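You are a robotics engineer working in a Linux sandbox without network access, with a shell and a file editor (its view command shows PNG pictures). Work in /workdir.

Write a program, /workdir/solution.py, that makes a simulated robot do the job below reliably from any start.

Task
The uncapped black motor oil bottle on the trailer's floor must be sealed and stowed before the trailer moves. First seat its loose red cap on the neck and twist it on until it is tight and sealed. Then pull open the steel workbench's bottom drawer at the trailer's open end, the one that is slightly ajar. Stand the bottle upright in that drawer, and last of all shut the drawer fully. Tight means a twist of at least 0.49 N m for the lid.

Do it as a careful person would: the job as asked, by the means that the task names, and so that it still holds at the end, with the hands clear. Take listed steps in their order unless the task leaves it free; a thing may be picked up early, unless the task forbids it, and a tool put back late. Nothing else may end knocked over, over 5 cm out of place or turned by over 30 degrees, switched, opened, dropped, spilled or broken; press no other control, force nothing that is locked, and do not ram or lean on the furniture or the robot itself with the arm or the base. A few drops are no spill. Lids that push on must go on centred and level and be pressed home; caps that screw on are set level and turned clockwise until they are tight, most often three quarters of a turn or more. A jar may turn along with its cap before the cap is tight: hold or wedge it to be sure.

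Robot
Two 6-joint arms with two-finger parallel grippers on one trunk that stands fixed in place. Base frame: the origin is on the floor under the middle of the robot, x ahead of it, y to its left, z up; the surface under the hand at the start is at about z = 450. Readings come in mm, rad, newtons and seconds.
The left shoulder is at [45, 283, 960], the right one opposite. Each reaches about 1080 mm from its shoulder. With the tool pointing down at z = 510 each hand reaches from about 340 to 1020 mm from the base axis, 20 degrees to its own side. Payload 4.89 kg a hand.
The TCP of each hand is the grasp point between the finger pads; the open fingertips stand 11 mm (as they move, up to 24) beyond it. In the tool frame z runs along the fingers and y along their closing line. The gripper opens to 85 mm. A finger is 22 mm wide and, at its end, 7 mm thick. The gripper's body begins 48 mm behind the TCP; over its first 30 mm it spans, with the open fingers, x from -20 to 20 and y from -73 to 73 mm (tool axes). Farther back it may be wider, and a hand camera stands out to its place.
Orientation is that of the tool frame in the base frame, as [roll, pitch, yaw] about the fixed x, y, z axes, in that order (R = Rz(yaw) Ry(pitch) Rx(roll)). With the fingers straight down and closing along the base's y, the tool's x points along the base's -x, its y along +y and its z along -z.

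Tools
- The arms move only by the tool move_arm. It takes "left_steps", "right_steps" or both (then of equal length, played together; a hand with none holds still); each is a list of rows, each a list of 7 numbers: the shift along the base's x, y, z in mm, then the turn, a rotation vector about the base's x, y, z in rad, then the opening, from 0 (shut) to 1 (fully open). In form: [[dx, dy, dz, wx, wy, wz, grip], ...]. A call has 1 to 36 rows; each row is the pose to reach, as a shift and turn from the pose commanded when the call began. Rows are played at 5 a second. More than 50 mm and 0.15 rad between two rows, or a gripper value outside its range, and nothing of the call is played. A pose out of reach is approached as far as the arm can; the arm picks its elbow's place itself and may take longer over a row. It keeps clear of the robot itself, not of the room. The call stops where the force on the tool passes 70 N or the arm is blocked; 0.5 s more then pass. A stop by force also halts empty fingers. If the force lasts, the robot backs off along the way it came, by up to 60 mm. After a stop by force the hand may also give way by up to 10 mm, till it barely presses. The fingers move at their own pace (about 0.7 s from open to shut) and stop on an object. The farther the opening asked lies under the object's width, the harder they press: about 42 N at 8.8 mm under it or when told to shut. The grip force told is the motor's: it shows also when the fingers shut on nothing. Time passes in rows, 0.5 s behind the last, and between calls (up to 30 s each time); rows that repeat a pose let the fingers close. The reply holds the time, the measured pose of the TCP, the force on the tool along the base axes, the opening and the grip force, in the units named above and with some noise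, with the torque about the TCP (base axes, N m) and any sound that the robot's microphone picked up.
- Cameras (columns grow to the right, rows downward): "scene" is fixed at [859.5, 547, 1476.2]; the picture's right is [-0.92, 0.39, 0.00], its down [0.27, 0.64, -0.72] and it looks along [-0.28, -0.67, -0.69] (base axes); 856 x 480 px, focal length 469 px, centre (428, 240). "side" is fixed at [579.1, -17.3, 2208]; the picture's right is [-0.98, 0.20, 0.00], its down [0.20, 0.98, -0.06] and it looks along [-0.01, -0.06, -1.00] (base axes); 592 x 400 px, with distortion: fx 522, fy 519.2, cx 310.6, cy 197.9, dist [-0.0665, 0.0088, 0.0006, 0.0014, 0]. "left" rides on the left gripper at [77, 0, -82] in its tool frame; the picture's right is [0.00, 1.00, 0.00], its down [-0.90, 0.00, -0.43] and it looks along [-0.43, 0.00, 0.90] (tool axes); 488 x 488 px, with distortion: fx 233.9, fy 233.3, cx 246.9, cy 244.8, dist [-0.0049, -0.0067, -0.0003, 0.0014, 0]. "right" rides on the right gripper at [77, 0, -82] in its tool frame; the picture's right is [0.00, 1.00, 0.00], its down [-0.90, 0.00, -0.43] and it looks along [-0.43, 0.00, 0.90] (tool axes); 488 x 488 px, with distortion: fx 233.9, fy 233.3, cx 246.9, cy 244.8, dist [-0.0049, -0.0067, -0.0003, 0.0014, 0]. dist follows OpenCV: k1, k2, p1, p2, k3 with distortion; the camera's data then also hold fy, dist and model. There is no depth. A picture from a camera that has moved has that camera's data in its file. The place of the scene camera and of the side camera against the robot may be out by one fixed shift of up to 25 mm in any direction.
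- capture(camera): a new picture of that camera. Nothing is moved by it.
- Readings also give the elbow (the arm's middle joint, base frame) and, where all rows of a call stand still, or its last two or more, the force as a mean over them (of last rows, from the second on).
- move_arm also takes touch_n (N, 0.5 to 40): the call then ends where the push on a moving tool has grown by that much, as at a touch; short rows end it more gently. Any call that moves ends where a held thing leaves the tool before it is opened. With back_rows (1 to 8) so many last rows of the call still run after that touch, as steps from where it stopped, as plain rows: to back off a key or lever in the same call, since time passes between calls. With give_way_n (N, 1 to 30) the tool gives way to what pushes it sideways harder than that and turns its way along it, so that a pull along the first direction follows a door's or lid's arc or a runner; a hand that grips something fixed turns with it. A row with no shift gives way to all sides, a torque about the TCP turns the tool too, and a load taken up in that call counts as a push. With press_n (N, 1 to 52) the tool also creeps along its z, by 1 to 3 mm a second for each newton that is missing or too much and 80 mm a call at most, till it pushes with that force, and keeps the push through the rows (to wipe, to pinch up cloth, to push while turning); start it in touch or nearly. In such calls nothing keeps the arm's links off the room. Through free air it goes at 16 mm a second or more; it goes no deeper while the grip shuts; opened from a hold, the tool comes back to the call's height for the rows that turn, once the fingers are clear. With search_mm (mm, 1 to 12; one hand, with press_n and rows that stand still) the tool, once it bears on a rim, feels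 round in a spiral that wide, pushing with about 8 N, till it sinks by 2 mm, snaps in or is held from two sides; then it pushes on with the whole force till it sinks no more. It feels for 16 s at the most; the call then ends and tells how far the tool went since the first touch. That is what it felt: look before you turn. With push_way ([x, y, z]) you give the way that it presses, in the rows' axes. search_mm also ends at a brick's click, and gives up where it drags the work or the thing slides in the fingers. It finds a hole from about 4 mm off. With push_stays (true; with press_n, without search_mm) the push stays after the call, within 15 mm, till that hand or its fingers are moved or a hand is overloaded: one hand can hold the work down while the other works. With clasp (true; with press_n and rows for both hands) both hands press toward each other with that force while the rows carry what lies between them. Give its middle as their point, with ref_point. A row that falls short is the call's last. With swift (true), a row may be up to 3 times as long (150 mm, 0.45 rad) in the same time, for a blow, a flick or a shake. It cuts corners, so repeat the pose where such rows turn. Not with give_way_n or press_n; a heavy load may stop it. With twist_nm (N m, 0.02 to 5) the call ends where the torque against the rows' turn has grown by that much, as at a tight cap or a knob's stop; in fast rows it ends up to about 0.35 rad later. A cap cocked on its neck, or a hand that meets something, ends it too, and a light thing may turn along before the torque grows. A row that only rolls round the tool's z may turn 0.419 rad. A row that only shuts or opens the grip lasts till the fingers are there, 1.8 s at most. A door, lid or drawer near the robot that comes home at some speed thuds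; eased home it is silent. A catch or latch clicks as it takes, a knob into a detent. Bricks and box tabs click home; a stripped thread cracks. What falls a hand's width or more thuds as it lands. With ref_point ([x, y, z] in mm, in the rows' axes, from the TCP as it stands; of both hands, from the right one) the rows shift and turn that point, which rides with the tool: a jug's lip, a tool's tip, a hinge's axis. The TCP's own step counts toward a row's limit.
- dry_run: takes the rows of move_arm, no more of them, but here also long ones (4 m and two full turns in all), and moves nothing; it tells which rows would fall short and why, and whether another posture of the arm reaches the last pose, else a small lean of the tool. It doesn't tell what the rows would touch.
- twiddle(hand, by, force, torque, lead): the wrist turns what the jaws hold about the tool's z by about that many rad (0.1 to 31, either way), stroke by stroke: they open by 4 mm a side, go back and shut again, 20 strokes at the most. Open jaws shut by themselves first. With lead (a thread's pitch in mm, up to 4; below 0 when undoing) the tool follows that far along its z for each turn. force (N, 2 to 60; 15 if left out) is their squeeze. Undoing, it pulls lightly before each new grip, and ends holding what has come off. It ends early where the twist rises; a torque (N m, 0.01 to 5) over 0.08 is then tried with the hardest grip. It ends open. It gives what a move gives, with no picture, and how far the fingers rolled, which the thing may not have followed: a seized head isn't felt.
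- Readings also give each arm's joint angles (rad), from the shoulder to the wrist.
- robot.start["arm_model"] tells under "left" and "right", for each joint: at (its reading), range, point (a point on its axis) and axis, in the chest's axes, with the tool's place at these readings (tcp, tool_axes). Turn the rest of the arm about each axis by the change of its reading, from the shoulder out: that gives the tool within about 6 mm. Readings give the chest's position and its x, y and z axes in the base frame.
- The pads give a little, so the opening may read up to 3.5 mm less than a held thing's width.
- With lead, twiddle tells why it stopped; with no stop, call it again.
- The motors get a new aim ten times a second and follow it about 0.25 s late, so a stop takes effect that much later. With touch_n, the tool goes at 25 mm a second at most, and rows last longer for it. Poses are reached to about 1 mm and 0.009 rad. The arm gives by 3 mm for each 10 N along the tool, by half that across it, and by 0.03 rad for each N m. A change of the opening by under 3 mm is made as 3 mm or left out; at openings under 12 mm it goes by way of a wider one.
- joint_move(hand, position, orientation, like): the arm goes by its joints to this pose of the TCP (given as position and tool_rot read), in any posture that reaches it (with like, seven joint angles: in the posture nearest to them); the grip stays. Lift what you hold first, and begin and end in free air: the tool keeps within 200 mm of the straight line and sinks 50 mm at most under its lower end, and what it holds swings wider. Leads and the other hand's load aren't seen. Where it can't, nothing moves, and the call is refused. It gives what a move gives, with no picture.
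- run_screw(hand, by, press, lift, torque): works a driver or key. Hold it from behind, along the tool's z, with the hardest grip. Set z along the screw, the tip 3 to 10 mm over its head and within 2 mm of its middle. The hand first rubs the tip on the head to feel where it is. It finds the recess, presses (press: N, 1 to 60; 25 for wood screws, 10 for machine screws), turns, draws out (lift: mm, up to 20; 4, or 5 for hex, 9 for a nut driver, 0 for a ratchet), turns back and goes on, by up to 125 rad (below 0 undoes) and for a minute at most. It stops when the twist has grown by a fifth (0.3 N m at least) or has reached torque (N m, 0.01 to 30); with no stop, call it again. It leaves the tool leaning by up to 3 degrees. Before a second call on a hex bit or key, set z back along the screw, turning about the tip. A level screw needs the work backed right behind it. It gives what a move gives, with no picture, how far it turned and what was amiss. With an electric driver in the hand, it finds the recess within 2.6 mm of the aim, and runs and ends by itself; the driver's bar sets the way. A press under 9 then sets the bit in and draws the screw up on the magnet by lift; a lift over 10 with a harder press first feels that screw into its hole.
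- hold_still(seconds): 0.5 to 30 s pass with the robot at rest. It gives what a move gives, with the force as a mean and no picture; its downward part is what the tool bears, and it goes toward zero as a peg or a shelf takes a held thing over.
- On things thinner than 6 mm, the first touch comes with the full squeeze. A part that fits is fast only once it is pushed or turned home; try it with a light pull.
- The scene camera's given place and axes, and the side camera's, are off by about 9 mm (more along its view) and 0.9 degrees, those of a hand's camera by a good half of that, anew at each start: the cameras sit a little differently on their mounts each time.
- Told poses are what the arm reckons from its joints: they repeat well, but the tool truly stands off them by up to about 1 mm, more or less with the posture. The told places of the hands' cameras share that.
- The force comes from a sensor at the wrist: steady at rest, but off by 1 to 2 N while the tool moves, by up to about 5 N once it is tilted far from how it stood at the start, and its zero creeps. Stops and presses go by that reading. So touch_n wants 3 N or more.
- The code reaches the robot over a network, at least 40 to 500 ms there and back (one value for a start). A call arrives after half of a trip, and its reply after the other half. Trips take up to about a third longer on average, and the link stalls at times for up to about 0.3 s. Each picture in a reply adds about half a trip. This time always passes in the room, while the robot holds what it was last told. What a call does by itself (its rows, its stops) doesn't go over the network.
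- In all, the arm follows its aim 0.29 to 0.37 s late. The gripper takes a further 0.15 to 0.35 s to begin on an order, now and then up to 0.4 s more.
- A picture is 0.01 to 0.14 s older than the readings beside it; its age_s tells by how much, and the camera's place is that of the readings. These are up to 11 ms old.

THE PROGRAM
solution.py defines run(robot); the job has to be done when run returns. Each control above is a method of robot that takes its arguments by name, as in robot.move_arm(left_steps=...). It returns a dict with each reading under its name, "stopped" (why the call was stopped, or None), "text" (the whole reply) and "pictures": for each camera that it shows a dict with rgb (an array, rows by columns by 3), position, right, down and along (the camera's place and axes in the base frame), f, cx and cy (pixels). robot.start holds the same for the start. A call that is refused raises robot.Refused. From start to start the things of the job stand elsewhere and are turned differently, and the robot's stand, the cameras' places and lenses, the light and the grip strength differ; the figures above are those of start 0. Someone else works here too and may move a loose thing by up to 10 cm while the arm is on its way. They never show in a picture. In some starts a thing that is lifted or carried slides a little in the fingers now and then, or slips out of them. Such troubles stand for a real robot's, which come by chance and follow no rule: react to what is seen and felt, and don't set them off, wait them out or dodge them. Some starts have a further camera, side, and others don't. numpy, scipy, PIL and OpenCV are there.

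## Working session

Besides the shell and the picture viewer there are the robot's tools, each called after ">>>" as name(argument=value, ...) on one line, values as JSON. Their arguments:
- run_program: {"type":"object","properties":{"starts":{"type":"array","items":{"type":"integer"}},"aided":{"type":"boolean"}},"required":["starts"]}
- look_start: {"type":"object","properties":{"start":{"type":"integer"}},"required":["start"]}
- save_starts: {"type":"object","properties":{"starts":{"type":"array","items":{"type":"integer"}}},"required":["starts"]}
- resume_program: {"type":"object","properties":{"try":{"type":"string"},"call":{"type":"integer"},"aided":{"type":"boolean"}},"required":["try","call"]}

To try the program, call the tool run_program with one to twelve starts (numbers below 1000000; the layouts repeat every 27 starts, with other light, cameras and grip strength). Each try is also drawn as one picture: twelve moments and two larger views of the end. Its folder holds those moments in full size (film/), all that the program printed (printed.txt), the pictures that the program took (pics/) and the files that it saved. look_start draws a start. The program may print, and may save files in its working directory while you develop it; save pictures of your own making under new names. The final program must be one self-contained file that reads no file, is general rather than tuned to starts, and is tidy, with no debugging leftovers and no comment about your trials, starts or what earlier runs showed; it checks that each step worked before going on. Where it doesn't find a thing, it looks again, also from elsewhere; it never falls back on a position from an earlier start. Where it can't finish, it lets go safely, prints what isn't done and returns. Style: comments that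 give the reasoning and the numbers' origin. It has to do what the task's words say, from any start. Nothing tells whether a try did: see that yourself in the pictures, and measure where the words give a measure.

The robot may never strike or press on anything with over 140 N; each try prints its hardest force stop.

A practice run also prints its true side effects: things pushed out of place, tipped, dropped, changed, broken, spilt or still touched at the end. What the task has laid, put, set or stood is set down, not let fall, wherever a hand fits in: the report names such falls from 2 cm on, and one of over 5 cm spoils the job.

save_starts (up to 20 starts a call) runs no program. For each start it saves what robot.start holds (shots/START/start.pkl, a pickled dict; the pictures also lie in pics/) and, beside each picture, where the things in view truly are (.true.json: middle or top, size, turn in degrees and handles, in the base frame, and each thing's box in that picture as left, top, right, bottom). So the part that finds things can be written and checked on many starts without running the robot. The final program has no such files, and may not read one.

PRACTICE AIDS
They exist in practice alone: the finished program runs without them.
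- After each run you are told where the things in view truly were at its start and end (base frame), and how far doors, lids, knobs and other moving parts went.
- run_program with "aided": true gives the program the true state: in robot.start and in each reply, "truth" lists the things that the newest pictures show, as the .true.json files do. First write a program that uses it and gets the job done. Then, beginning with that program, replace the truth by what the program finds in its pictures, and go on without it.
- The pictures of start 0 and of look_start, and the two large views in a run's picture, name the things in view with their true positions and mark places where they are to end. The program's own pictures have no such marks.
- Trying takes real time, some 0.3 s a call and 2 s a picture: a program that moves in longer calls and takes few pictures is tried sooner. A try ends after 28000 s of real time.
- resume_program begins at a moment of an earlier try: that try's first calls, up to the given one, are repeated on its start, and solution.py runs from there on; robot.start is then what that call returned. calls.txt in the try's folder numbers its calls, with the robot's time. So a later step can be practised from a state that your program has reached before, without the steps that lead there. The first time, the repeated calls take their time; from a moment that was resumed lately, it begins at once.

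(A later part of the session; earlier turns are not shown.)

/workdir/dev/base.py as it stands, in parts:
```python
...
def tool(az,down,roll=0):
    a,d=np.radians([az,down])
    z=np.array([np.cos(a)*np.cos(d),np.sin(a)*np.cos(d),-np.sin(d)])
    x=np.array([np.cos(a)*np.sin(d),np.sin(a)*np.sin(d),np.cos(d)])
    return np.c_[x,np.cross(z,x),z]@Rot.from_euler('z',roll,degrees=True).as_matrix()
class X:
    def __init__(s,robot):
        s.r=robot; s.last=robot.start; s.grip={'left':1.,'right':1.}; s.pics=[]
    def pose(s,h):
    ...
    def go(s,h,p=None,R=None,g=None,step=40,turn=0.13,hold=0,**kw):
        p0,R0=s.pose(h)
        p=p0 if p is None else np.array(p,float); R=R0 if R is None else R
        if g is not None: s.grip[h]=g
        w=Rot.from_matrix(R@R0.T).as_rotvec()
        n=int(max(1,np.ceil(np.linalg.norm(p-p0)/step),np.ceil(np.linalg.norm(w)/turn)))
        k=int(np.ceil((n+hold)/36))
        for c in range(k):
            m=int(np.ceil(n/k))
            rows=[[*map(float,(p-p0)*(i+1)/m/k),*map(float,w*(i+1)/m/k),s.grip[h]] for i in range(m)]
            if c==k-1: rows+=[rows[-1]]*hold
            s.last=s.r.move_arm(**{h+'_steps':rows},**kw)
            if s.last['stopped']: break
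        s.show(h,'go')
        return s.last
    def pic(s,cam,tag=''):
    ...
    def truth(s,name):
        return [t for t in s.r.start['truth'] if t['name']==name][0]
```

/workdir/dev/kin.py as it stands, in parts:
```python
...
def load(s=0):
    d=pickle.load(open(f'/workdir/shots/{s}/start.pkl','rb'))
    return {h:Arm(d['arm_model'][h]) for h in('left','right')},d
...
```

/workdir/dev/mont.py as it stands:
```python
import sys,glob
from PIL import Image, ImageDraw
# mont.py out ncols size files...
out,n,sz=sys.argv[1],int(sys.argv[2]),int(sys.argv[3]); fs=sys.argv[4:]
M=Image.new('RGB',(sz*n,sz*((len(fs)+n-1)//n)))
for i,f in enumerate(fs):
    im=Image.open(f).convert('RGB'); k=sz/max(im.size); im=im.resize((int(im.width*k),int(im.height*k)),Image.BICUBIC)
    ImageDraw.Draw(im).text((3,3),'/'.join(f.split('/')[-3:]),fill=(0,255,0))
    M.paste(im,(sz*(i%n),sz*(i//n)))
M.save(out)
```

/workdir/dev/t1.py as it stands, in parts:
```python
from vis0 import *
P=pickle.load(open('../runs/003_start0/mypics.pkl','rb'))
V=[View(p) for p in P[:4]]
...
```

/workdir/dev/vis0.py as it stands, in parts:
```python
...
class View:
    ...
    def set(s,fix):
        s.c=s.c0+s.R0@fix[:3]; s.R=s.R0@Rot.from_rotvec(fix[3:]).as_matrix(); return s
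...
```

>>> run_program(starts=[1,2,3,7,9,14,15,16], aided=true)

```text
start 1: the program ran to its end; ended at 41 s after 25 calls; force stops 0; side effects: none; picture: runs/006_start1/film.png
truly, at the start (base frame, mm): motor oil bottle middle [438.0, 90.0, 561.0], turned 103.0 degrees; steel workbench near bottom drawer middle [713.0, -532.0, 696.0], slid to 40.0 (shut 0.0, open 320.0); steel workbench near bottom drawer inside top [713.0, -595.0, 610.0], turned -180.0 degrees; tie-down strap middle [375.0, -479.0, 975.0]
truly, at the end (base frame, mm): motor oil bottle middle [438.0, 90.0, 561.0], turned 103.0 degrees; steel workbench near bottom drawer middle [713.0, -252.0, 696.0], slid to 319.8 (shut 0.0, open 320.0); steel workbench near bottom drawer inside top [713.0, -315.0, 610.0], turned -180.0 degrees; hitch ball middle [679.0, -316.0, 664.0], turned -160.0 degrees; oil bottle middle [787.0, -316.0, 716.0], turned 176.0 degrees; tie-down strap middle [375.0, -479.0, 975.0]; steel workbench near second drawer middle [713.0, -581.0, 907.0], slid to 0.0 (shut 0.0, open 320.0); steel workbench near third drawer middle [713.0, -588.0, 1039.0], slid to 0.0 (shut 0.0, open 320.0); oil bottle middle [904.0, -314.0, 716.0], turned -179.0 degrees; steel workbench near fourth drawer middle [713.0, -586.0, 1148.0], slid to 0.0 (shut 0.0, open 320.0)
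truly, parts that move: steel workbench near bottom drawer slides from 0 (shut) to 320 (open) mm: 40 at the start, 39.3 to 319.8 on the way, 319.8 at the end; steel workbench near second drawer slides from 0 (shut) to 320 (open) mm: 0 at the start, 0 to 0 on the way, 0 at the end; steel workbench near third drawer slides from 0 (shut) to 320 (open) mm: 0 at the start, 0 to 0 on the way, 0 at the end; steel workbench near fourth drawer slides from 0 (shut) to 320 (open) mm: 0 at the start, 0 to 0 on the way, 0 at the end

start 2: the program ran to its end; ended at 39 s after 25 calls; force stops 0; side effects: none; picture: runs/006_start2/film.png
truly, at the start (base frame, mm): motor oil bottle middle [636.0, 101.0, 561.0], turned -79.0 degrees; steel workbench near bottom drawer middle [713.0, -532.0, 696.0], slid to 40.0 (shut 0.0, open 320.0); tie-down strap middle [375.0, -479.0, 975.0]
truly, at the end (base frame, mm): motor oil bottle middle [636.0, 101.0, 561.0], turned -79.0 degrees; steel workbench near bottom drawer middle [713.0, -252.0, 696.0], slid to 319.8 (shut 0.0, open 320.0); steel workbench near bottom drawer inside top [713.0, -315.0, 610.0], turned -180.0 degrees; oil bottle middle [607.0, -165.0, 716.0], turned 176.0 degrees; oil bottle middle [725.0, -163.0, 716.0], turned -179.0 degrees; hitch ball middle [499.0, -166.0, 664.0], turned -160.0 degrees; tie-down strap middle [375.0, -479.0, 975.0]; steel workbench near second drawer middle [713.0, -581.0, 907.0], slid to 0.0 (shut 0.0, open 320.0); steel workbench near third drawer middle [713.0, -588.0, 1039.0], slid to 0.0 (shut 0.0, open 320.0); steel workbench near fourth drawer middle [713.0, -586.0, 1148.0], slid to 0.0 (shut 0.0, open 320.0)
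truly, parts that move: steel workbench near bottom drawer slides from 0 (shut) to 320 (open) mm: 40 at the start, 34.5 to 319.8 on the way, 319.8 at the end; steel workbench near second drawer slides from 0 (shut) to 320 (open) mm: 0 at the start, 0 to 0 on the way, 0 at the end; steel workbench near third drawer slides from 0 (shut) to 320 (open) mm: 0 at the start, 0 to 0 on the way, 0 at the end; steel workbench near fourth drawer slides from 0 (shut) to 320 (open) mm: 0 at the start, 0 to 0 on the way, 0 at the end

start 3: the program ran to its end; ended at 43 s after 25 calls; force stops 0; side effects: none; picture: runs/006_start3/film.png
truly, at the start (base frame, mm): motor oil bottle middle [708.0, 229.0, 561.0], turned -180.0 degrees; steel workbench near bottom drawer middle [713.0, -532.0, 696.0], slid to 40.0 (shut 0.0, open 320.0); steel workbench near bottom drawer inside top [713.0, -595.0, 610.0], turned -180.0 degrees; tie-down strap middle [375.0, -479.0, 975.0]
truly, at the end (base frame, mm): motor oil bottle middle [708.0, 229.0, 561.0], turned -180.0 degrees; steel workbench near bottom drawer middle [713.0, -252.0, 696.0], slid to 319.8 (shut 0.0, open 320.0); steel workbench near bottom drawer inside top [713.0, -315.0, 610.0], turned -180.0 degrees; oil bottle middle [716.0, -165.0, 716.0], turned 176.0 degrees; hitch ball middle [608.0, -166.0, 664.0], turned -160.0 degrees; tie-down strap middle [375.0, -479.0, 975.0]; oil bottle middle [834.0, -163.0, 716.0], turned -179.0 degrees; steel workbench near second drawer middle [713.0, -581.0, 907.0], slid to 0.0 (shut 0.0, open 320.0); steel workbench near third drawer middle [713.0, -588.0, 1039.0], slid to 0.0 (shut 0.0, open 320.0); steel workbench near fourth drawer middle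 [713.0, -586.0, 1148.0], slid to 0.0 (shut 0.0, open 320.0)
truly, parts that move: steel workbench near bottom drawer slides from 0 (shut) to 320 (open) mm: 40 at the start, 34.8 to 319.8 on the way, 319.8 at the end; steel workbench near second drawer slides from 0 (shut) to 320 (open) mm: 0 at the start, 0 to 0 on the way, 0 at the end; steel workbench near third drawer slides from 0 (shut) to 320 (open) mm: 0 at the start, 0 to 0 on the way, 0 at the end; steel workbench near fourth drawer slides from 0 (shut) to 320 (open) mm: 0 at the start, 0 to 0 on the way, 0 at the end

start 7: the program ran to its end; ended at 41 s after 25 calls; force stops 0; side effects: none; picture: runs/006_start7/film.png
truly, at the start (base frame, mm): motor oil bottle middle [579.0, 128.0, 561.0], turned 113.0 degrees; steel workbench near bottom drawer middle [713.0, -532.0, 696.0], slid to 40.0 (shut 0.0, open 320.0); steel workbench near bottom drawer inside top [713.0, -595.0, 610.0], turned -180.0 degrees; tie-down strap middle [375.0, -479.0, 975.0]
truly, at the end (base frame, mm): motor oil bottle middle [579.0, 128.0, 561.0], turned 113.0 degrees; steel workbench near bottom drawer middle [713.0, -252.0, 696.0], slid to 319.8 (shut 0.0, open 320.0); steel workbench near bottom drawer inside top [713.0, -315.0, 610.0], turned -180.0 degrees; hitch ball middle [679.0, -345.0, 664.0], turned -160.0 degrees; tie-down strap middle [375.0, -479.0, 975.0]; oil bottle middle [787.0, -345.0, 716.0], turned 176.0 degrees; steel workbench near second drawer middle [713.0, -581.0, 907.0], slid to 0.0 (shut 0.0, open 320.0); steel workbench near third drawer middle [713.0, -588.0, 1039.0], slid to 0.0 (shut 0.0, open 320.0); oil bottle middle [904.0, -343.0, 716.0], turned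 -179.0 degrees; steel workbench near fourth drawer middle [713.0, -586.0, 1148.0], slid to 0.0 (shut 0.0, open 320.0)
truly, parts that move: steel workbench near bottom drawer slides from 0 (shut) to 320 (open) mm: 40 at the start, 37.4 to 319.8 on the way, 319.8 at the end; steel workbench near second drawer slides from 0 (shut) to 320 (open) mm: 0 at the start, 0 to 0 on the way, 0 at the end; steel workbench near third drawer slides from 0 (shut) to 320 (open) mm: 0 at the start, 0 to 0 on the way, 0 at the end; steel workbench near fourth drawer slides from 0 (shut) to 320 (open) mm: 0 at the start, 0 to 0 on the way, 0 at the end

start 9: the program ran to its end; ended at 39 s after 25 calls; force stops 0; side effects: none; picture: runs/006_start9/film.png
truly, at the start (base frame, mm): motor oil bottle middle [748.0, 128.0, 561.0], turned -167.0 degrees; steel workbench near bottom drawer middle [713.0, -532.0, 696.0], slid to 40.0 (shut 0.0, open 320.0); steel workbench near bottom drawer inside top [713.0, -595.0, 610.0], turned -180.0 degrees; tie-down strap middle [375.0, -479.0, 975.0]
truly, at the end (base frame, mm): motor oil bottle middle [748.0, 128.0, 561.0], turned -167.0 degrees; steel workbench near bottom drawer middle [713.0, -252.0, 696.0], slid to 319.8 (shut 0.0, open 320.0); steel workbench near bottom drawer inside top [713.0, -315.0, 610.0], turned -180.0 degrees; hitch ball middle [679.0, -235.0, 664.0], turned -160.0 degrees; oil bottle middle [787.0, -234.0, 716.0], turned 176.0 degrees; tie-down strap middle [375.0, -479.0, 975.0]; steel workbench near second drawer middle [713.0, -581.0, 907.0], slid to 0.0 (shut 0.0, open 320.0); oil bottle middle [904.0, -232.0, 716.0], turned -179.0 degrees; steel workbench near third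 drawer middle [713.0, -588.0, 1039.0], slid to 0.0 (shut 0.0, open 320.0); steel workbench near fourth drawer middle [713.0, -586.0, 1148.0], slid to 0.0 (shut 0.0, open 320.0)
truly, parts that move: steel workbench near bottom drawer slides from 0 (shut) to 320 (open) mm: 40 at the start, 37.1 to 319.8 on the way, 319.8 at the end; steel workbench near second drawer slides from 0 (shut) to 320 (open) mm: 0 at the start, 0 to 0 on the way, 0 at the end; steel workbench near third drawer slides from 0 (shut) to 320 (open) mm: 0 at the start, 0 to 0 on the way, 0 at the end; steel workbench near fourth drawer slides from 0 (shut) to 320 (open) mm: 0 at the start, 0 to 0 on the way, 0 at the end

start 14: the program ran to its end; ended at 44 s after 25 calls; force stops 0; side effects: none; picture: runs/006_start14/film.png
truly, at the start (base frame, mm): motor oil bottle middle [536.0, 83.0, 561.0], turned 135.0 degrees; steel workbench near bottom drawer middle [713.0, -532.0, 696.0], slid to 40.0 (shut 0.0, open 320.0); steel workbench near bottom drawer inside top [713.0, -595.0, 610.0], turned -180.0 degrees; tie-down strap middle [375.0, -479.0, 975.0]
truly, at the end (base frame, mm): motor oil bottle middle [536.0, 83.0, 561.0], turned 135.0 degrees; steel workbench near bottom drawer middle [713.0, -252.0, 696.0], slid to 319.8 (shut 0.0, open 320.0); steel workbench near bottom drawer inside top [713.0, -315.0, 610.0], turned -180.0 degrees; oil bottle middle [640.0, -165.0, 716.0], turned 176.0 degrees; hitch ball middle [532.0, -166.0, 664.0], turned -160.0 degrees; oil bottle middle [758.0, -163.0, 716.0], turned -179.0 degrees; tie-down strap middle [375.0, -479.0, 975.0]; steel workbench near second drawer middle [713.0, -581.0, 907.0], slid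 to 0.0 (shut 0.0, open 320.0); steel workbench near third drawer middle [713.0, -588.0, 1039.0], slid to 0.0 (shut 0.0, open 320.0); steel workbench near fourth drawer middle [713.0, -586.0, 1148.0], slid to 0.0 (shut 0.0, open 320.0)
truly, parts that move: steel workbench near bottom drawer slides from 0 (shut) to 320 (open) mm: 40 at the start, 32.8 to 319.8 on the way, 319.8 at the end; steel workbench near second drawer slides from 0 (shut) to 320 (open) mm: 0 at the start, 0 to 0 on the way, 0 at the end; steel workbench near third drawer slides from 0 (shut) to 320 (open) mm: 0 at the start, 0 to 0 on the way, 0 at the end; steel workbench near fourth drawer slides from 0 (shut) to 320 (open) mm: 0 at the start, 0 to 0 on the way, 0 at the end

start 15: the program ran to its end; ended at 38 s after 25 calls; force stops 0; side effects: none; picture: runs/006_start15/film.png
truly, at the start (base frame, mm): motor oil bottle middle [455.0, 82.0, 561.0], turned 64.0 degrees; steel workbench near bottom drawer middle [712.0, -532.0, 696.0], slid to 40.0 (shut 0.0, open 320.0); steel workbench near bottom drawer inside top [712.0, -595.0, 610.0], turned 180.0 degrees; tie-down strap middle [375.0, -479.0, 975.0]
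truly, at the end (base frame, mm): motor oil bottle middle [455.0, 82.0, 561.0], turned 64.0 degrees; steel workbench near bottom drawer middle [712.0, -252.0, 696.0], slid to 319.8 (shut 0.0, open 320.0); steel workbench near bottom drawer inside top [712.0, -315.0, 610.0], turned 180.0 degrees; oil bottle middle [716.0, -165.0, 716.0], turned 176.0 degrees; hitch ball middle [607.0, -166.0, 664.0], turned -160.0 degrees; tie-down strap middle [375.0, -479.0, 975.0]; oil bottle middle [833.0, -163.0, 716.0], turned -179.0 degrees; steel workbench near second drawer middle [712.0, -581.0, 907.0], slid to 0.0 (shut 0.0, open 320.0); steel workbench near third drawer middle [712.0, -588.0, 1039.0], slid to 0.0 (shut 0.0, open 320.0); steel workbench near fourth drawer middle [712.0, -586.0, 1148.0], slid to 0.0 (shut 0.0, open 320.0)
truly, parts that move: steel workbench near bottom drawer slides from 0 (shut) to 320 (open) mm: 40 at the start, 37.7 to 319.8 on the way, 319.8 at the end; steel workbench near second drawer slides from 0 (shut) to 320 (open) mm: 0 at the start, 0 to 0 on the way, 0 at the end; steel workbench near third drawer slides from 0 (shut) to 320 (open) mm: 0 at the start, 0 to 0 on the way, 0 at the end; steel workbench near fourth drawer slides from 0 (shut) to 320 (open) mm: 0 at the start, 0 to 0 on the way, 0 at the end

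start 16: the program ran to its end; ended at 39 s after 25 calls; force stops 0; side effects: none; picture: runs/006_start16/film.png
truly, at the start (base frame, mm): motor oil bottle middle [643.0, 290.0, 561.0], turned -120.0 degrees; steel workbench near bottom drawer middle [713.0, -532.0, 696.0], slid to 40.0 (shut 0.0, open 320.0); steel workbench near bottom drawer inside top [713.0, -595.0, 610.0], turned -180.0 degrees; tie-down strap middle [375.0, -479.0, 975.0]; plywood board middle [830.0, 592.0, 880.0], turned -80.0 degrees; bottle jack box middle [478.0, 628.0, 1105.0], turned -84.0 degrees; narrow locker lower door middle [749.0, 729.0, 935.0], turned to 0.0 degrees (shut 0.0, open 60.0)
truly, at the end (base frame, mm): motor oil bottle middle [643.0, 290.0, 561.0], turned -120.0 degrees; steel workbench near bottom drawer middle [713.0, -252.0, 696.0], slid to 319.8 (shut 0.0, open 320.0); steel workbench near bottom drawer inside top [713.0, -315.0, 610.0], turned -180.0 degrees; hitch ball middle [679.0, -220.0, 664.0], turned -160.0 degrees; oil bottle middle [787.0, -219.0, 716.0], turned 177.0 degrees; tie-down strap middle [375.0, -479.0, 975.0]; steel workbench near second drawer middle [713.0, -581.0, 907.0], slid to 0.0 (shut 0.0, open 320.0); oil bottle middle [904.0, -217.0, 716.0], turned -179.0 degrees; steel workbench near third drawer middle [713.0, -588.0, 1039.0], slid to 0.0 (shut 0.0, open 320.0); steel workbench near fourth drawer middle [713.0, -586.0, 1148.0], slid to 0.0 (shut 0.0, open 320.0)
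truly, parts that move: steel workbench near bottom drawer slides from 0 (shut) to 320 (open) mm: 40 at the start, 34.8 to 319.8 on the way, 319.8 at the end; narrow locker lower door turns from 0 (shut) to 60 (open) degrees: 0 at the start, 0 to 0 on the way, 0 at the end; steel workbench near second drawer slides from 0 (shut) to 320 (open) mm: 0 at the start, 0 to 0 on the way, 0 at the end; steel workbench near third drawer slides from 0 (shut) to 320 (open) mm: 0 at the start, 0 to 0 on the way, 0 at the end; steel workbench near fourth drawer slides from 0 (shut) to 320 (open) mm: 0 at the start, 0 to 0 on the way, 0 at the end
```

```bash
cd /workdir/dev && sed -i -e "s/s.show(h,'go')/s.log.write(str([s.last[k] for k in ('time_s',h+'_position',h+'_ft_force',h+'_ft_torque',h+'_opening','stopped')])+str([t for t in s.last['text'].split('\\\\n') if 'reach' in t])+'\\\\n'); s.log.flush()/" -e "s/s.pics=\[\]/s.pics=[]; s.log=open('log.txt','w')/" base.py && cat > e3.py <<'E'
def run(robot):
    x=X(robot); h='left'
    b=x.truth('motor oil bottle'); c=np.array(b['centre']); yaw=b['yaw']
    x.go('right',[335,-195,1115],tool(180,90))
    for p,R in (((620,100,950),tool(180,90)),((560,130,850),tool(280,80)),((560,60,830),tool(180,90)),((600,80,850),tool(80,80)),((620,60,860),tool(30,75)),((600,100,850),tool(100,90)),((480,120,830),tool(180,60))):
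        x.go(h,p,R,hold=1); x.pic(h,'cal')
    x.go(h,[c[0],c[1],830],tool(180,90))
    a=(yaw+90)%180-90
    for k in (a+270 if a<0 else a+90,):
        pass
    a0=(yaw+90-110)%180+110   # thin axis azimuth within 110..290
    seq=[a0,a0-90,a0-180] if a0>200 else [a0,a0+90,a0+179]
    for az in seq:
        x.go(h,[c[0],c[1],715],tool(az,90),hold=1); x.pic(h,'bottle')
    x.go(h,[c[0],c[1],760],tool(seq[1],90))
    x.go(h,[c[0],c[1],830],tool(180,90))
    x.go(h,[640,-50,1000],tool(270,70)); x.pic(h,'handle')
    x.go(h,[600,-150,950],tool(270,40),hold=1); x.pic(h,'handle')
    x.go(h,[600,-250,870],tool(270,15),hold=1); x.pic(h,'handle')
    x.go(h,[600,-250,780],tool(270,10),hold=1); x.pic(h,'handle')
    x.go(h,[620,-270,850],tool(270,15,90),hold=1); x.pic(h,'handle')
E
cat base.py e3.py > ../solution.py
```

```text
(no output)
```

>>> run_program(starts=[0,1,3,6,13,20], aided=true)

```text
start 0: the program ran to its end; ended at 52 s after 34 calls; force stops 0; side effects: none; picture: runs/007_start0/film.png
truly, at the start (base frame, mm): motor oil bottle middle [631.0, 198.0, 561.0], turned -43.0 degrees; steel workbench near bottom drawer middle [713.0, -532.0, 696.0], slid to 40.0 (shut 0.0, open 320.0); tie-down strap middle [375.0, -479.0, 975.0]; plywood board middle [830.0, 592.0, 880.0], turned -80.0 degrees
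truly, at the end (base frame, mm): motor oil bottle middle [631.0, 198.0, 561.0], turned -43.0 degrees; steel workbench near bottom drawer middle [713.0, -532.0, 696.0], slid to 40.0 (shut 0.0, open 320.0); steel workbench near bottom drawer inside top [713.0, -595.0, 610.0], turned -180.0 degrees; oil bottle middle [658.0, -445.0, 716.0], turned 177.0 degrees; hitch ball middle [550.0, -446.0, 664.0], turned -160.0 degrees; oil bottle middle [776.0, -443.0, 716.0], turned -179.0 degrees; tie-down strap middle [375.0, -479.0, 975.0]; steel workbench near second drawer middle [713.0, -581.0, 907.0], slid to 0.0 (shut 0.0, open 320.0); steel workbench near third drawer middle [713.0, -588.0, 1039.0], slid to 0.0 (shut 0.0, open 320.0); bag of rivets middle [679.0, -368.0, 455.0]; grease sachet middle [480.0, -350.0, 454.0]; steel workbench near fourth drawer middle [713.0, -586.0, 1148.0], slid to 0.0 (shut 0.0, open 320.0)
truly, parts that move: steel workbench near bottom drawer slides from 0 (shut) to 320 (open) mm: 40 at the start, 40 to 40 on the way, 40 at the end; steel workbench near second drawer slides from 0 (shut) to 320 (open) mm: 0 at the start, 0 to 0 on the way, 0 at the end; steel workbench near third drawer slides from 0 (shut) to 320 (open) mm: 0 at the start, 0 to 0 on the way, 0 at the end; steel workbench near fourth drawer slides from 0 (shut) to 320 (open) mm: 0 at the start, 0 to 0 on the way, 0 at the end

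start 1: the program ran to its end; ended at 59 s after 34 calls; force stops 0; side effects: none; picture: runs/007_start1/film.png
truly, at the start (base frame, mm): motor oil bottle middle [438.0, 90.0, 561.0], turned 103.0 degrees; steel workbench near bottom drawer middle [713.0, -532.0, 696.0], slid to 40.0 (shut 0.0, open 320.0); steel workbench near bottom drawer inside top [713.0, -595.0, 610.0], turned -180.0 degrees; tie-down strap middle [375.0, -479.0, 975.0]
truly, at the end (base frame, mm): motor oil bottle middle [438.0, 90.0, 561.0], turned 103.0 degrees; steel workbench near bottom drawer middle [713.0, -532.0, 696.0], slid to 40.0 (shut 0.0, open 320.0); steel workbench near bottom drawer inside top [713.0, -595.0, 610.0], turned -180.0 degrees; tie-down strap middle [375.0, -479.0, 975.0]; steel workbench near second drawer middle [713.0, -581.0, 907.0], slid to 0.0 (shut 0.0, open 320.0); hitch ball middle [679.0, -596.0, 664.0], turned -160.0 degrees; steel workbench near third drawer middle [713.0, -588.0, 1039.0], slid to 0.0 (shut 0.0, open 320.0); oil bottle middle [787.0, -596.0, 716.0], turned 176.0 degrees; bag of rivets middle [679.0, -368.0, 455.0]; grease sachet middle [480.0, -350.0, 454.0]; steel workbench near fourth drawer middle [713.0, -586.0, 1148.0], slid to 0.0 (shut 0.0, open 320.0)
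truly, parts that move: steel workbench near bottom drawer slides from 0 (shut) to 320 (open) mm: 40 at the start, 40 to 40 on the way, 40 at the end; steel workbench near second drawer slides from 0 (shut) to 320 (open) mm: 0 at the start, 0 to 0 on the way, 0 at the end; steel workbench near third drawer slides from 0 (shut) to 320 (open) mm: 0 at the start, 0 to 0 on the way, 0 at the end; steel workbench near fourth drawer slides from 0 (shut) to 320 (open) mm: 0 at the start, 0 to 0 on the way, 0 at the end

start 3: the program ran to its end; ended at 64 s after 34 calls; force stops 0; side effects: none; picture: runs/007_start3/film.png
truly, at the start (base frame, mm): motor oil bottle middle [708.0, 229.0, 561.0], turned -180.0 degrees; steel workbench near bottom drawer middle [713.0, -532.0, 696.0], slid to 40.0 (shut 0.0, open 320.0); steel workbench near bottom drawer inside top [713.0, -595.0, 610.0], turned -180.0 degrees; tie-down strap middle [375.0, -479.0, 975.0]
truly, at the end (base frame, mm): motor oil bottle middle [708.0, 229.0, 561.0], turned -180.0 degrees; steel workbench near bottom drawer middle [713.0, -532.0, 696.0], slid to 40.0 (shut 0.0, open 320.0); steel workbench near bottom drawer inside top [713.0, -595.0, 610.0], turned -180.0 degrees; oil bottle middle [716.0, -445.0, 716.0], turned 177.0 degrees; oil bottle middle [834.0, -443.0, 716.0], turned -179.0 degrees; tie-down strap middle [375.0, -479.0, 975.0]; steel workbench near second drawer middle [713.0, -581.0, 907.0], slid to 0.0 (shut 0.0, open 320.0); steel workbench near third drawer middle [713.0, -588.0, 1039.0], slid to 0.0 (shut 0.0, open 320.0); bag of rivets middle [679.0, -368.0, 455.0]; grease sachet middle [480.0, -350.0, 454.0]; steel workbench near fourth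 drawer middle [713.0, -586.0, 1148.0], slid to 0.0 (shut 0.0, open 320.0)
truly, parts that move: steel workbench near bottom drawer slides from 0 (shut) to 320 (open) mm: 40 at the start, 40 to 40 on the way, 40 at the end; steel workbench near second drawer slides from 0 (shut) to 320 (open) mm: 0 at the start, 0 to 0 on the way, 0 at the end; steel workbench near third drawer slides from 0 (shut) to 320 (open) mm: 0 at the start, 0 to 0 on the way, 0 at the end; steel workbench near fourth drawer slides from 0 (shut) to 320 (open) mm: 0 at the start, 0 to 0 on the way, 0 at the end

start 6: the program ran to its end; ended at 57 s after 34 calls; force stops 0; side effects: none; picture: runs/007_start6/film.png
truly, at the start (base frame, mm): motor oil bottle middle [518.0, 69.0, 561.0], turned -52.0 degrees; steel workbench near bottom drawer middle [713.0, -532.0, 696.0], slid to 40.0 (shut 0.0, open 320.0); tie-down strap middle [375.0, -479.0, 975.0]
truly, at the end (base frame, mm): motor oil bottle middle [518.0, 69.0, 561.0], turned -52.0 degrees; steel workbench near bottom drawer middle [713.0, -532.0, 696.0], slid to 40.0 (shut 0.0, open 320.0); steel workbench near bottom drawer inside top [713.0, -595.0, 610.0], turned -180.0 degrees; oil bottle middle [655.0, -445.0, 716.0], turned 177.0 degrees; oil bottle middle [773.0, -443.0, 716.0], turned -179.0 degrees; tie-down strap middle [375.0, -479.0, 975.0]; steel workbench near second drawer middle [713.0, -581.0, 907.0], slid to 0.0 (shut 0.0, open 320.0); steel workbench near third drawer middle [713.0, -588.0, 1039.0], slid to 0.0 (shut 0.0, open 320.0); bag of rivets middle [679.0, -368.0, 455.0]; grease sachet middle [480.0, -350.0, 454.0]; steel workbench near fourth drawer middle [713.0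, -586.0, 1148.0], slid to 0.0 (shut 0.0, open 320.0)
truly, parts that move: steel workbench near bottom drawer slides from 0 (shut) to 320 (open) mm: 40 at the start, 40 to 40 on the way, 40 at the end; steel workbench near second drawer slides from 0 (shut) to 320 (open) mm: 0 at the start, 0 to 0 on the way, 0 at the end; steel workbench near third drawer slides from 0 (shut) to 320 (open) mm: 0 at the start, 0 to 0 on the way, 0 at the end; steel workbench near fourth drawer slides from 0 (shut) to 320 (open) mm: 0 at the start, 0 to 0 on the way, 0 at the end

start 13: the program ran to its end; ended at 55 s after 34 calls; force stops 0; side effects: none; picture: runs/007_start13/film.png
truly, at the start (base frame, mm): motor oil bottle middle [698.0, 57.0, 561.0], turned -50.0 degrees; steel workbench near bottom drawer middle [713.0, -532.0, 696.0], slid to 40.0 (shut 0.0, open 320.0); steel workbench near bottom drawer inside top [713.0, -595.0, 610.0], turned -180.0 degrees; tie-down strap middle [375.0, -479.0, 975.0]
truly, at the end (base frame, mm): motor oil bottle middle [698.0, 57.0, 561.0], turned -50.0 degrees; steel workbench near bottom drawer middle [713.0, -532.0, 696.0], slid to 40.0 (shut 0.0, open 320.0); steel workbench near bottom drawer inside top [713.0, -595.0, 610.0], turned -180.0 degrees; oil bottle middle [600.0, -445.0, 716.0], turned 177.0 degrees; oil bottle middle [717.0, -443.0, 716.0], turned -179.0 degrees; tie-down strap middle [375.0, -479.0, 975.0]; steel workbench near second drawer middle [713.0, -581.0, 907.0], slid to 0.0 (shut 0.0, open 320.0); steel workbench near third drawer middle [713.0, -588.0, 1039.0], slid to 0.0 (shut 0.0, open 320.0); bag of rivets middle [679.0, -368.0, 455.0]; grease sachet middle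 [480.0, -350.0, 454.0]; steel workbench near fourth drawer middle [713.0, -586.0, 1148.0], slid to 0.0 (shut 0.0, open 320.0)
truly, parts that move: steel workbench near bottom drawer slides from 0 (shut) to 320 (open) mm: 40 at the start, 40 to 40 on the way, 40 at the end; steel workbench near second drawer slides from 0 (shut) to 320 (open) mm: 0 at the start, 0 to 0 on the way, 0 at the end; steel workbench near third drawer slides from 0 (shut) to 320 (open) mm: 0 at the start, 0 to 0 on the way, 0 at the end; steel workbench near fourth drawer slides from 0 (shut) to 320 (open) mm: 0 at the start, 0 to 0 on the way, 0 at the end

start 20: the program ran to its end; ended at 64 s after 34 calls; force stops 0; side effects: none; picture: runs/007_start20/film.png
truly, at the start (base frame, mm): motor oil bottle middle [381.0, -46.0, 561.0], turned 94.0 degrees; steel workbench near bottom drawer middle [713.0, -532.0, 696.0], slid to 40.0 (shut 0.0, open 320.0); steel workbench near bottom drawer inside top [713.0, -595.0, 610.0], turned -180.0 degrees; tie-down strap middle [375.0, -479.0, 975.0]
truly, at the end (base frame, mm): motor oil bottle middle [381.0, -46.0, 561.0], turned 94.0 degrees; steel workbench near bottom drawer middle [713.0, -532.0, 696.0], slid to 40.0 (shut 0.0, open 320.0); steel workbench near bottom drawer inside top [713.0, -595.0, 610.0], turned -180.0 degrees; oil bottle middle [681.0, -445.0, 716.0], turned 177.0 degrees; hitch ball middle [573.0, -446.0, 664.0], turned -160.0 degrees; oil bottle middle [799.0, -443.0, 716.0], turned -179.0 degrees; tie-down strap middle [375.0, -479.0, 975.0]; steel workbench near second drawer middle [713.0, -581.0, 907.0], slid to 0.0 (shut 0.0, open 320.0); steel workbench near third drawer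 middle [713.0, -588.0, 1039.0], slid to 0.0 (shut 0.0, open 320.0); bag of rivets middle [679.0, -368.0, 455.0]; grease sachet middle [480.0, -350.0, 454.0]; steel workbench near fourth drawer middle [713.0, -586.0, 1148.0], slid to 0.0 (shut 0.0, open 320.0)
truly, parts that move: steel workbench near bottom drawer slides from 0 (shut) to 320 (open) mm: 40 at the start, 40 to 40 on the way, 40 at the end; steel workbench near second drawer slides from 0 (shut) to 320 (open) mm: 0 at the start, 0 to 0 on the way, 0 at the end; steel workbench near third drawer slides from 0 (shut) to 320 (open) mm: 0 at the start, 0 to 0 on the way, 0 at the end; steel workbench near fourth drawer slides from 0 (shut) to 320 (open) mm: 0 at the start, 0 to 0 on the way, 0 at the end
```

```bash
cd /workdir/runs; grep -h "reach\|stopped" 007*/log.txt | cut -c1-300; python3 /workdir/dev/mont.py /tmp/m.png 5 390 $(ls 007_start1/pics/*.png | grep -v 000_)
```

```text
[37.5, [438.1, 90.1, 715.6], [-0.1, 0.3, 0.2], [-0.06, -0.01, 0.01], 85.3, None]['left hand out of reach, approached as far as the arm can: row 7 (row 7: joint 6 at its end (1 is at the shoulder); short by 1.0 mm and 0.087 rad)']
[41.1, [382.1, -44.0, 714.8], [-0.3, -0.3, -0.4], [0.03, -0.04, 0.0], 85.2, None]['left hand out of reach, approached as far as the arm can: row 6 (row 6: joint 6 at its end (1 is at the shoulder); short by 2.0 mm and 0.07 rad)']
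```

View /tmp/m.png

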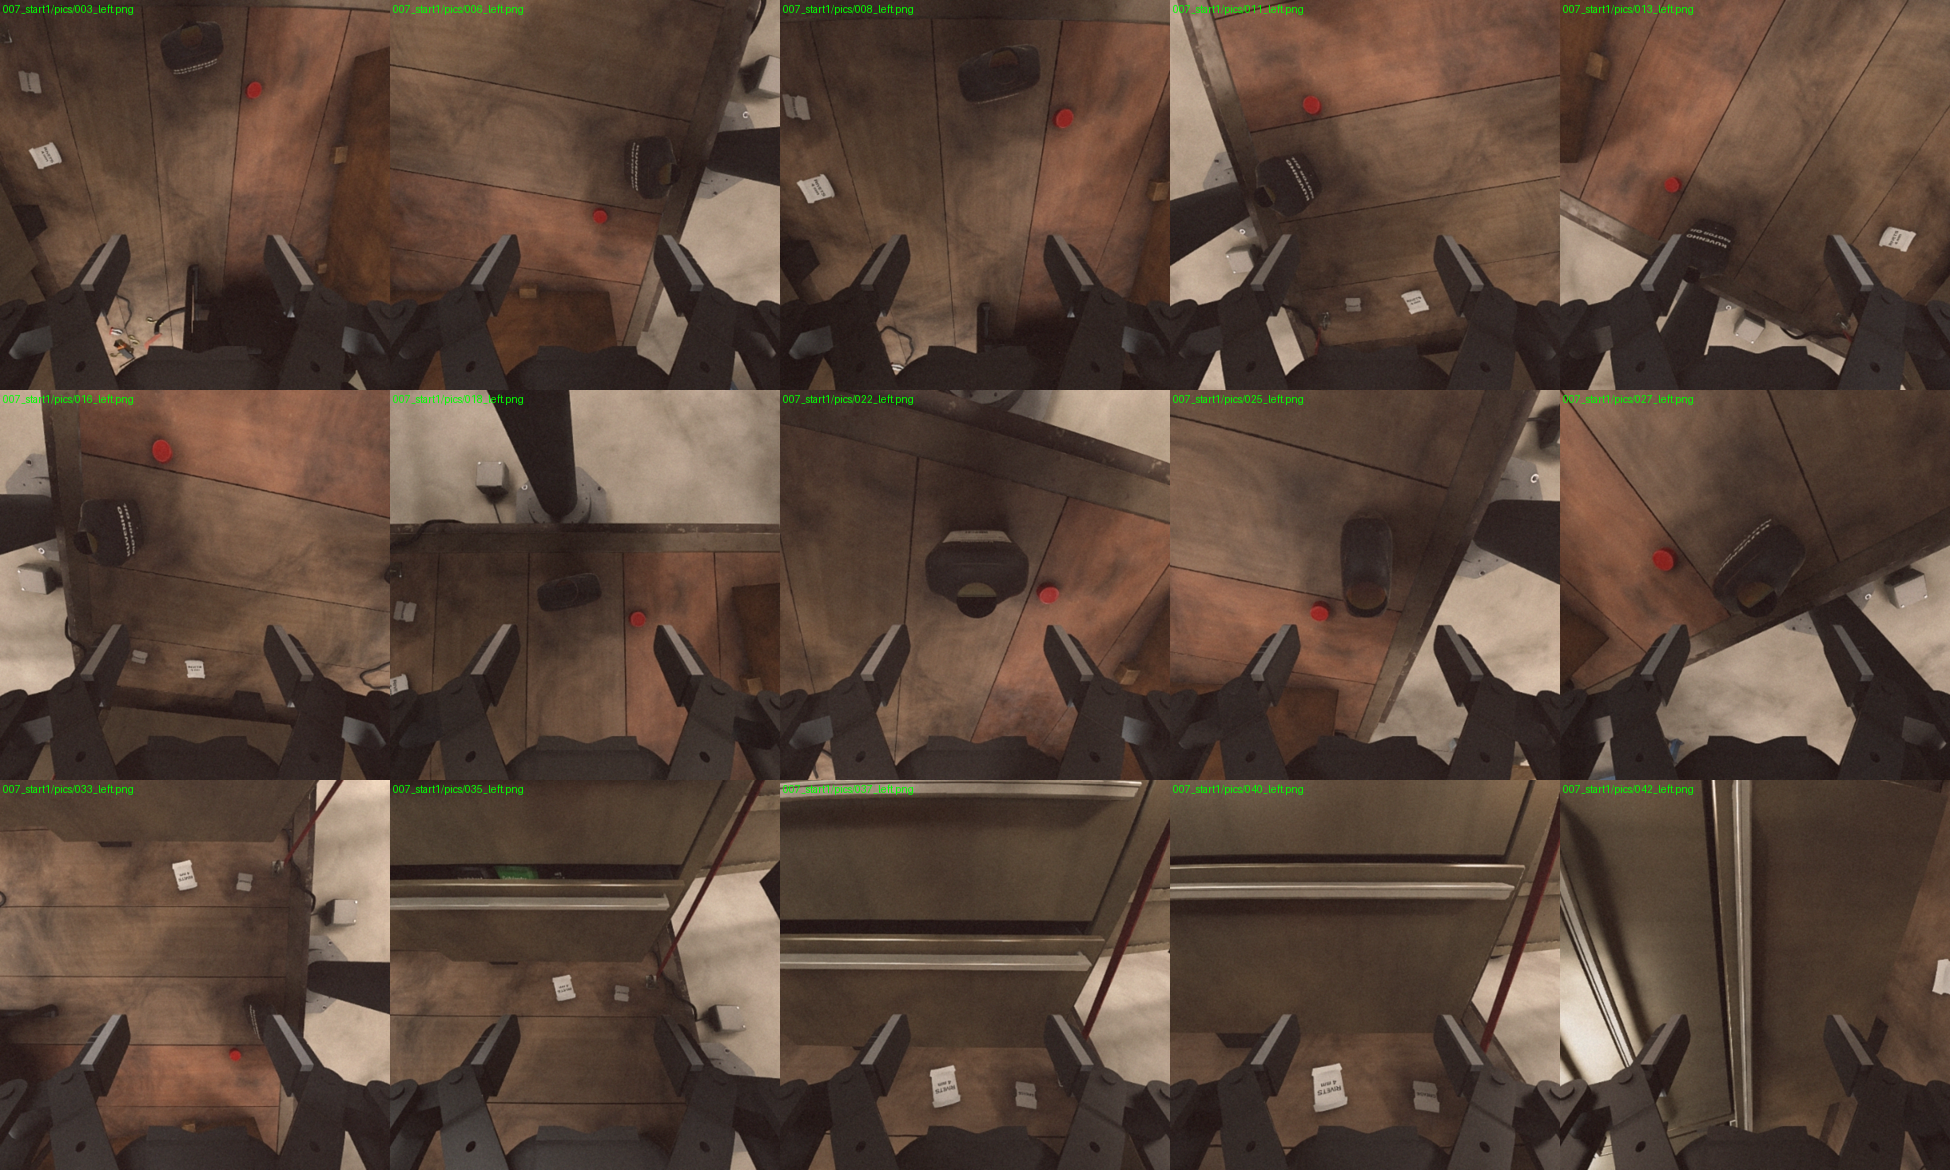

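```bash
cd /workdir/dev && cat > cal.py <<'E'
from vis0 import *
import itertools,time,sys
def floor_map(v,z,xs,ys,cell):
    X,Y=np.meshgrid(xs,ys); P=np.c_[X.ravel(),Y.ravel(),np.full(X.size,z)]
    q=(P-v.c)@v.R; ok=(q[:,2]>0)&(np.hypot(q[:,0],q[:,1])<1.5*q[:,2])
    uv=proj(v,P).astype(np.float32); h,w=v.rgb.shape[:2]
    ok&=(uv[:,0]>2)&(uv[:,0]<w-3)&(uv[:,1]>2)&((uv[:,1]<275)|((uv[:,1]<390)&(abs(uv[:,0]-247)<55)))
    g=np.log(v.rgb.astype(np.float32).sum(2)+10)
    im=cv2.remap(g,uv[:,0].reshape(X.shape),uv[:,1].reshape(X.shape),cv2.INTER_LINEAR)
    m=ok.reshape(X.shape).astype(np.float32)
    blur=lambda s:cv2.GaussianBlur(im*m,(0,0),s)/(cv2.GaussianBlur(m,(0,0),s)+1e-6)
    return (blur(1.2)-blur(6))*m,m
def proj(v,P):
    q=(P-v.c)@v.R; x,y=q[:,0]/q[:,2],q[:,1]/q[:,2]; k1,k2,p1,p2,k3=v.dist; r=np.minimum(x*x+y*y,3)
    g=1+r*(k1+r*(k2+r*k3))
    return np.c_[v.K[0,0]*(x*g+2*p1*x*y+p2*(r+2*x*x))+v.K[0,2],v.K[1,1]*(y*g+p1*(r+2*y*y)+2*p2*x*y)+v.K[1,2]]
def calibrate(V,verbose=False,zs=3):
    cell=2.; xs=np.arange(330,950,cell); ys=np.arange(-400,480,cell)
    th=np.r_[np.zeros(6),450.]
    for reach in (14,4):
        for v in V: v.set(th[:6])
        maps=[floor_map(v,th[6],xs,ys,cell) for v in V]
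        obs=[];h=20
        for i,j in itertools.combinations(range(len(V)),2):
            (a,ma),(b,mb)=maps[i],maps[j]; A=[];B=[];W=[]
            for r in range(h+reach,len(ys)-h-reach,h):
                for c in range(h+reach,len(xs)-h-reach,h):
                    sa=np.s_[r-h:r+h+1,c-h:c+h+1]; sb=np.s_[r-h-reach:r+h+reach+1,c-h-reach:c+h+reach+1]
                    if ma[sa].min()<1 or mb[sa].min()<1: continue
                    s=cv2.matchTemplate(b[sb],a[sa],cv2.TM_CCOEFF_NORMED)
                    _,top,_,(u,w)=cv2.minMaxLoc(s)
                    if top<0.6 or not(0<u<2*reach and 0<w<2*reach): continue
                    n=s[w-1:w+2,u-1:u+2].astype(float)
                    g=np.array([n[1,2]-n[1,0],n[2,1]-n[0,1]])/2
                    hxy=(n[2,2]+n[0,0]-n[0,2]-n[2,0])/4
                    H=-np.array([[n[1,2]+n[1,0]-2*top,hxy],[hxy,n[2,1]+n[0,1]-2*top]])
                    if np.linalg.eigvalsh(H)[0]<0.002: continue
                    d=np.array([u-reach,w-reach])+np.linalg.solve(H,g)
                    A.append([xs[c],ys[r],th[6]]);B.append([xs[c]+d[0]*cell,ys[r]+d[1]*cell,th[6]]);W.append(np.linalg.cholesky(H/np.trace(H)))
            if A: obs.append((i,j,(np.array(A)-V[i].c)@V[i].R,(np.array(B)-V[j].c)@V[j].R,np.array(W)))
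        def res(t):
            for v in V: v.set(t[:6])
            out=[]
            for i,j,a,b,W in obs:
                f=lambda v,d:(v.c+(d@v.R.T)*((t[6]-v.c[2])/(d@v.R.T)[:,2:]))[:,:2]
                out.append(np.einsum('nk,nkl->nl',f(V[i],a)-f(V[j],b),W).ravel())
            return np.r_[np.concatenate(out),t[:3]/10,t[3:6]/0.02,(t[6]-450)/zs]
        s=least_squares(res,th,loss='soft_l1' if reach>5 else 'cauchy',f_scale=0.6,x_scale=[1,1,1,.002,.002,.002,1]); th=s.x
        if verbose: print('  ',reach,len(s.fun)//2,np.median(abs(s.fun)).round(2),th[:3],np.degrees(th[3:6]),th[6].round(1))
    for v in V: v.set(th[:6])
    return th
if __name__=='__main__':
    out={}
    for s in (0,1,3,6,13,20):
        P=pickle.load(open(f'../runs/007_start{s}/mypics.pkl','rb'))
        V=[View(p) for p in P if p['tag']=='cal']
        t=time.time();print(s); out[s]=calibrate(V,True); print(time.time()-t)
        for sub in ([0,1,3,6],[1,2,4,5],[0,1,4,6]):
            th=calibrate([V[i] for i in sub]); print('      sub',th[:3],np.degrees(th[3:6]),th[6].round(1))
    pickle.dump(out,open('cal007.pkl','wb'))
E
python3 cal.py
```

```text
0
   14 2014 0.32 [3.99 1.62 4.14] [-0.13 -0.02  0.27] 451.6
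   4 2030 0.27 [4.1  1.59 4.49] [-0.13 -0.03  0.28] 451.1
1.9406301975250244
      sub [4.54 1.42 5.86] [-0.07 -0.06  0.28] 445.5
      sub [4.86 1.78 4.36] [-0.11 -0.1   0.17] 450.9
      sub [4.92 1.61 5.33] [-0.09 -0.09  0.28] 447.7
1
   14 1965 0.27 [ 0.06 -1.15 -0.51] [ 0.03  0.33 -0.22] 451.2
   4 2018 0.25 [ 0.11 -1.14 -0.65] [ 0.03  0.32 -0.21] 450.8
2.009341239929199
      sub [ 0.2  -1.02 -0.24] [ 0.05  0.33 -0.22] 449.4
      sub [-0.02 -1.92  1.08] [ 0.02  0.36 -0.37] 448.9
      sub [ 0.02 -1.34 -0.53] [ 0.03  0.34 -0.23] 450.1
3
   14 2139 0.3 [-2.24  0.31  0.95] [-0.17  0.07 -0.2 ] 449.4
   4 2198 0.26 [-2.07  0.27  0.92] [-0.18  0.05 -0.18] 449.2
2.0482637882232666
      sub [-1.98  0.57  2.05] [-0.09  0.03 -0.17] 446.4
      sub [-1.88  0.34 -0.32] [-0.2   0.05 -0.28] 448.6
      sub [-2.16  0.42  1.59] [-0.15  0.07 -0.17] 447.4
6
   14 2026 0.19 [-5.01  0.7  -7.33] [ 0.12 -0.07 -0.08] 449.7
   4 2117 0.18 [-4.79  0.78 -7.34] [ 0.13 -0.1  -0.06] 449.4
2.0801963806152344
      sub [-4.8   0.73 -7.5 ] [ 0.12 -0.11 -0.06] 449.7
      sub [-4.42  1.03 -8.38] [ 0.12 -0.14 -0.07] 449.9
      sub [-5.1   0.99 -7.28] [ 0.15 -0.06 -0.07] 448.5
13
   14 1845 0.34 [ 7.2  -3.71 -2.68] [-0.22  0.09  0.05] 453.0
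   4 1922 0.33 [ 7.31 -3.4  -2.57] [-0.18  0.08  0.08] 452.6
1.8988075256347656
      sub [ 7.57 -3.29 -3.63] [-0.21  0.04  0.1 ] 454.9
      sub [ 7.4  -3.83 -2.17] [-0.21  0.08 -0.02] 451.3
      sub [ 7.15 -3.42 -3.68] [-0.21  0.09  0.08] 453.9
20
   14 2233 0.27 [-3.75 -5.11 -0.37] [0.29 0.29 0.08] 451.7
   4 2275 0.26 [-3.62 -5.1  -0.5 ] [0.29 0.27 0.09] 451.4
1.9274811744689941
      sub [-3.05 -5.24 -0.61] [0.3  0.21 0.1 ] 450.1
      sub [-3.12 -5.08 -0.44] [0.29 0.22 0.03] 451.3
      sub [-3.01 -4.63 -0.79] [0.34 0.22 0.09] 450.6
```

```bash
cd /workdir/dev && cat > t3.py <<'E'
from cal import *
P=pickle.load(open('../runs/003_start0/mypics.pkl','rb'))
c=np.array([631,198,450.]); a=np.radians(-43); e=np.array([np.cos(a),np.sin(a),0])
ims=[]
for p in P[8:10]:
    v=View(p); k=4
    U,Z=np.meshgrid(np.arange(-80,80,1/k),np.arange(240,-10,-1/k))
    X=c+U.reshape(-1,1)*e+Z.reshape(-1,1)*[0,0,1]
    uv=proj(v,X).astype(np.float32)
    im=cv2.remap(v.rgb,uv[:,0].reshape(U.shape),uv[:,1].reshape(U.shape),cv2.INTER_CUBIC)
    im=(255*(im/255.)**.6).astype(np.uint8)
    for z in range(0,241,20): cv2.line(im,(0,(240-z)*k),(640,(240-z)*k),(0,255,0),1); cv2.putText(im,str(z),(0,(240-z)*k-2),0,.5,(0,255,0))
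    for u in range(-60,61,20): cv2.line(im,((u+80)*k,0),((u+80)*k,1000),(0,255,0),1)
    ims.append(im)
th=pickle.load(open('cal007.pkl','rb'))[0]
P=pickle.load(open('../runs/007_start0/mypics.pkl','rb'))
col=[]
for p in [p for p in P if p['tag']=='bottle'][:2]:
    v=View(p,th[:6]); k=5;n=np.array([-e[1],e[0],0])
    U,W=np.meshgrid(np.arange(-70,70,1/k),np.arange(50,-50,-1/k))
    X=c+U.reshape(-1,1)*e+W.reshape(-1,1)*n+[0,0,223]
    uv=proj(v,X).astype(np.float32)
    im=cv2.remap(v.rgb,uv[:,0].reshape(U.shape),uv[:,1].reshape(U.shape),cv2.INTER_CUBIC)
    im=(255*(im/255.)**.6).astype(np.uint8)
    cv2.circle(im,(350,250),85,(0,255,0),1); col.append(im)
cv2.imwrite('/tmp/m.png',np.hstack(ims+[np.vstack(col)])[...,::-1])
E
python3 t3.py
```

```text
(no output)
```

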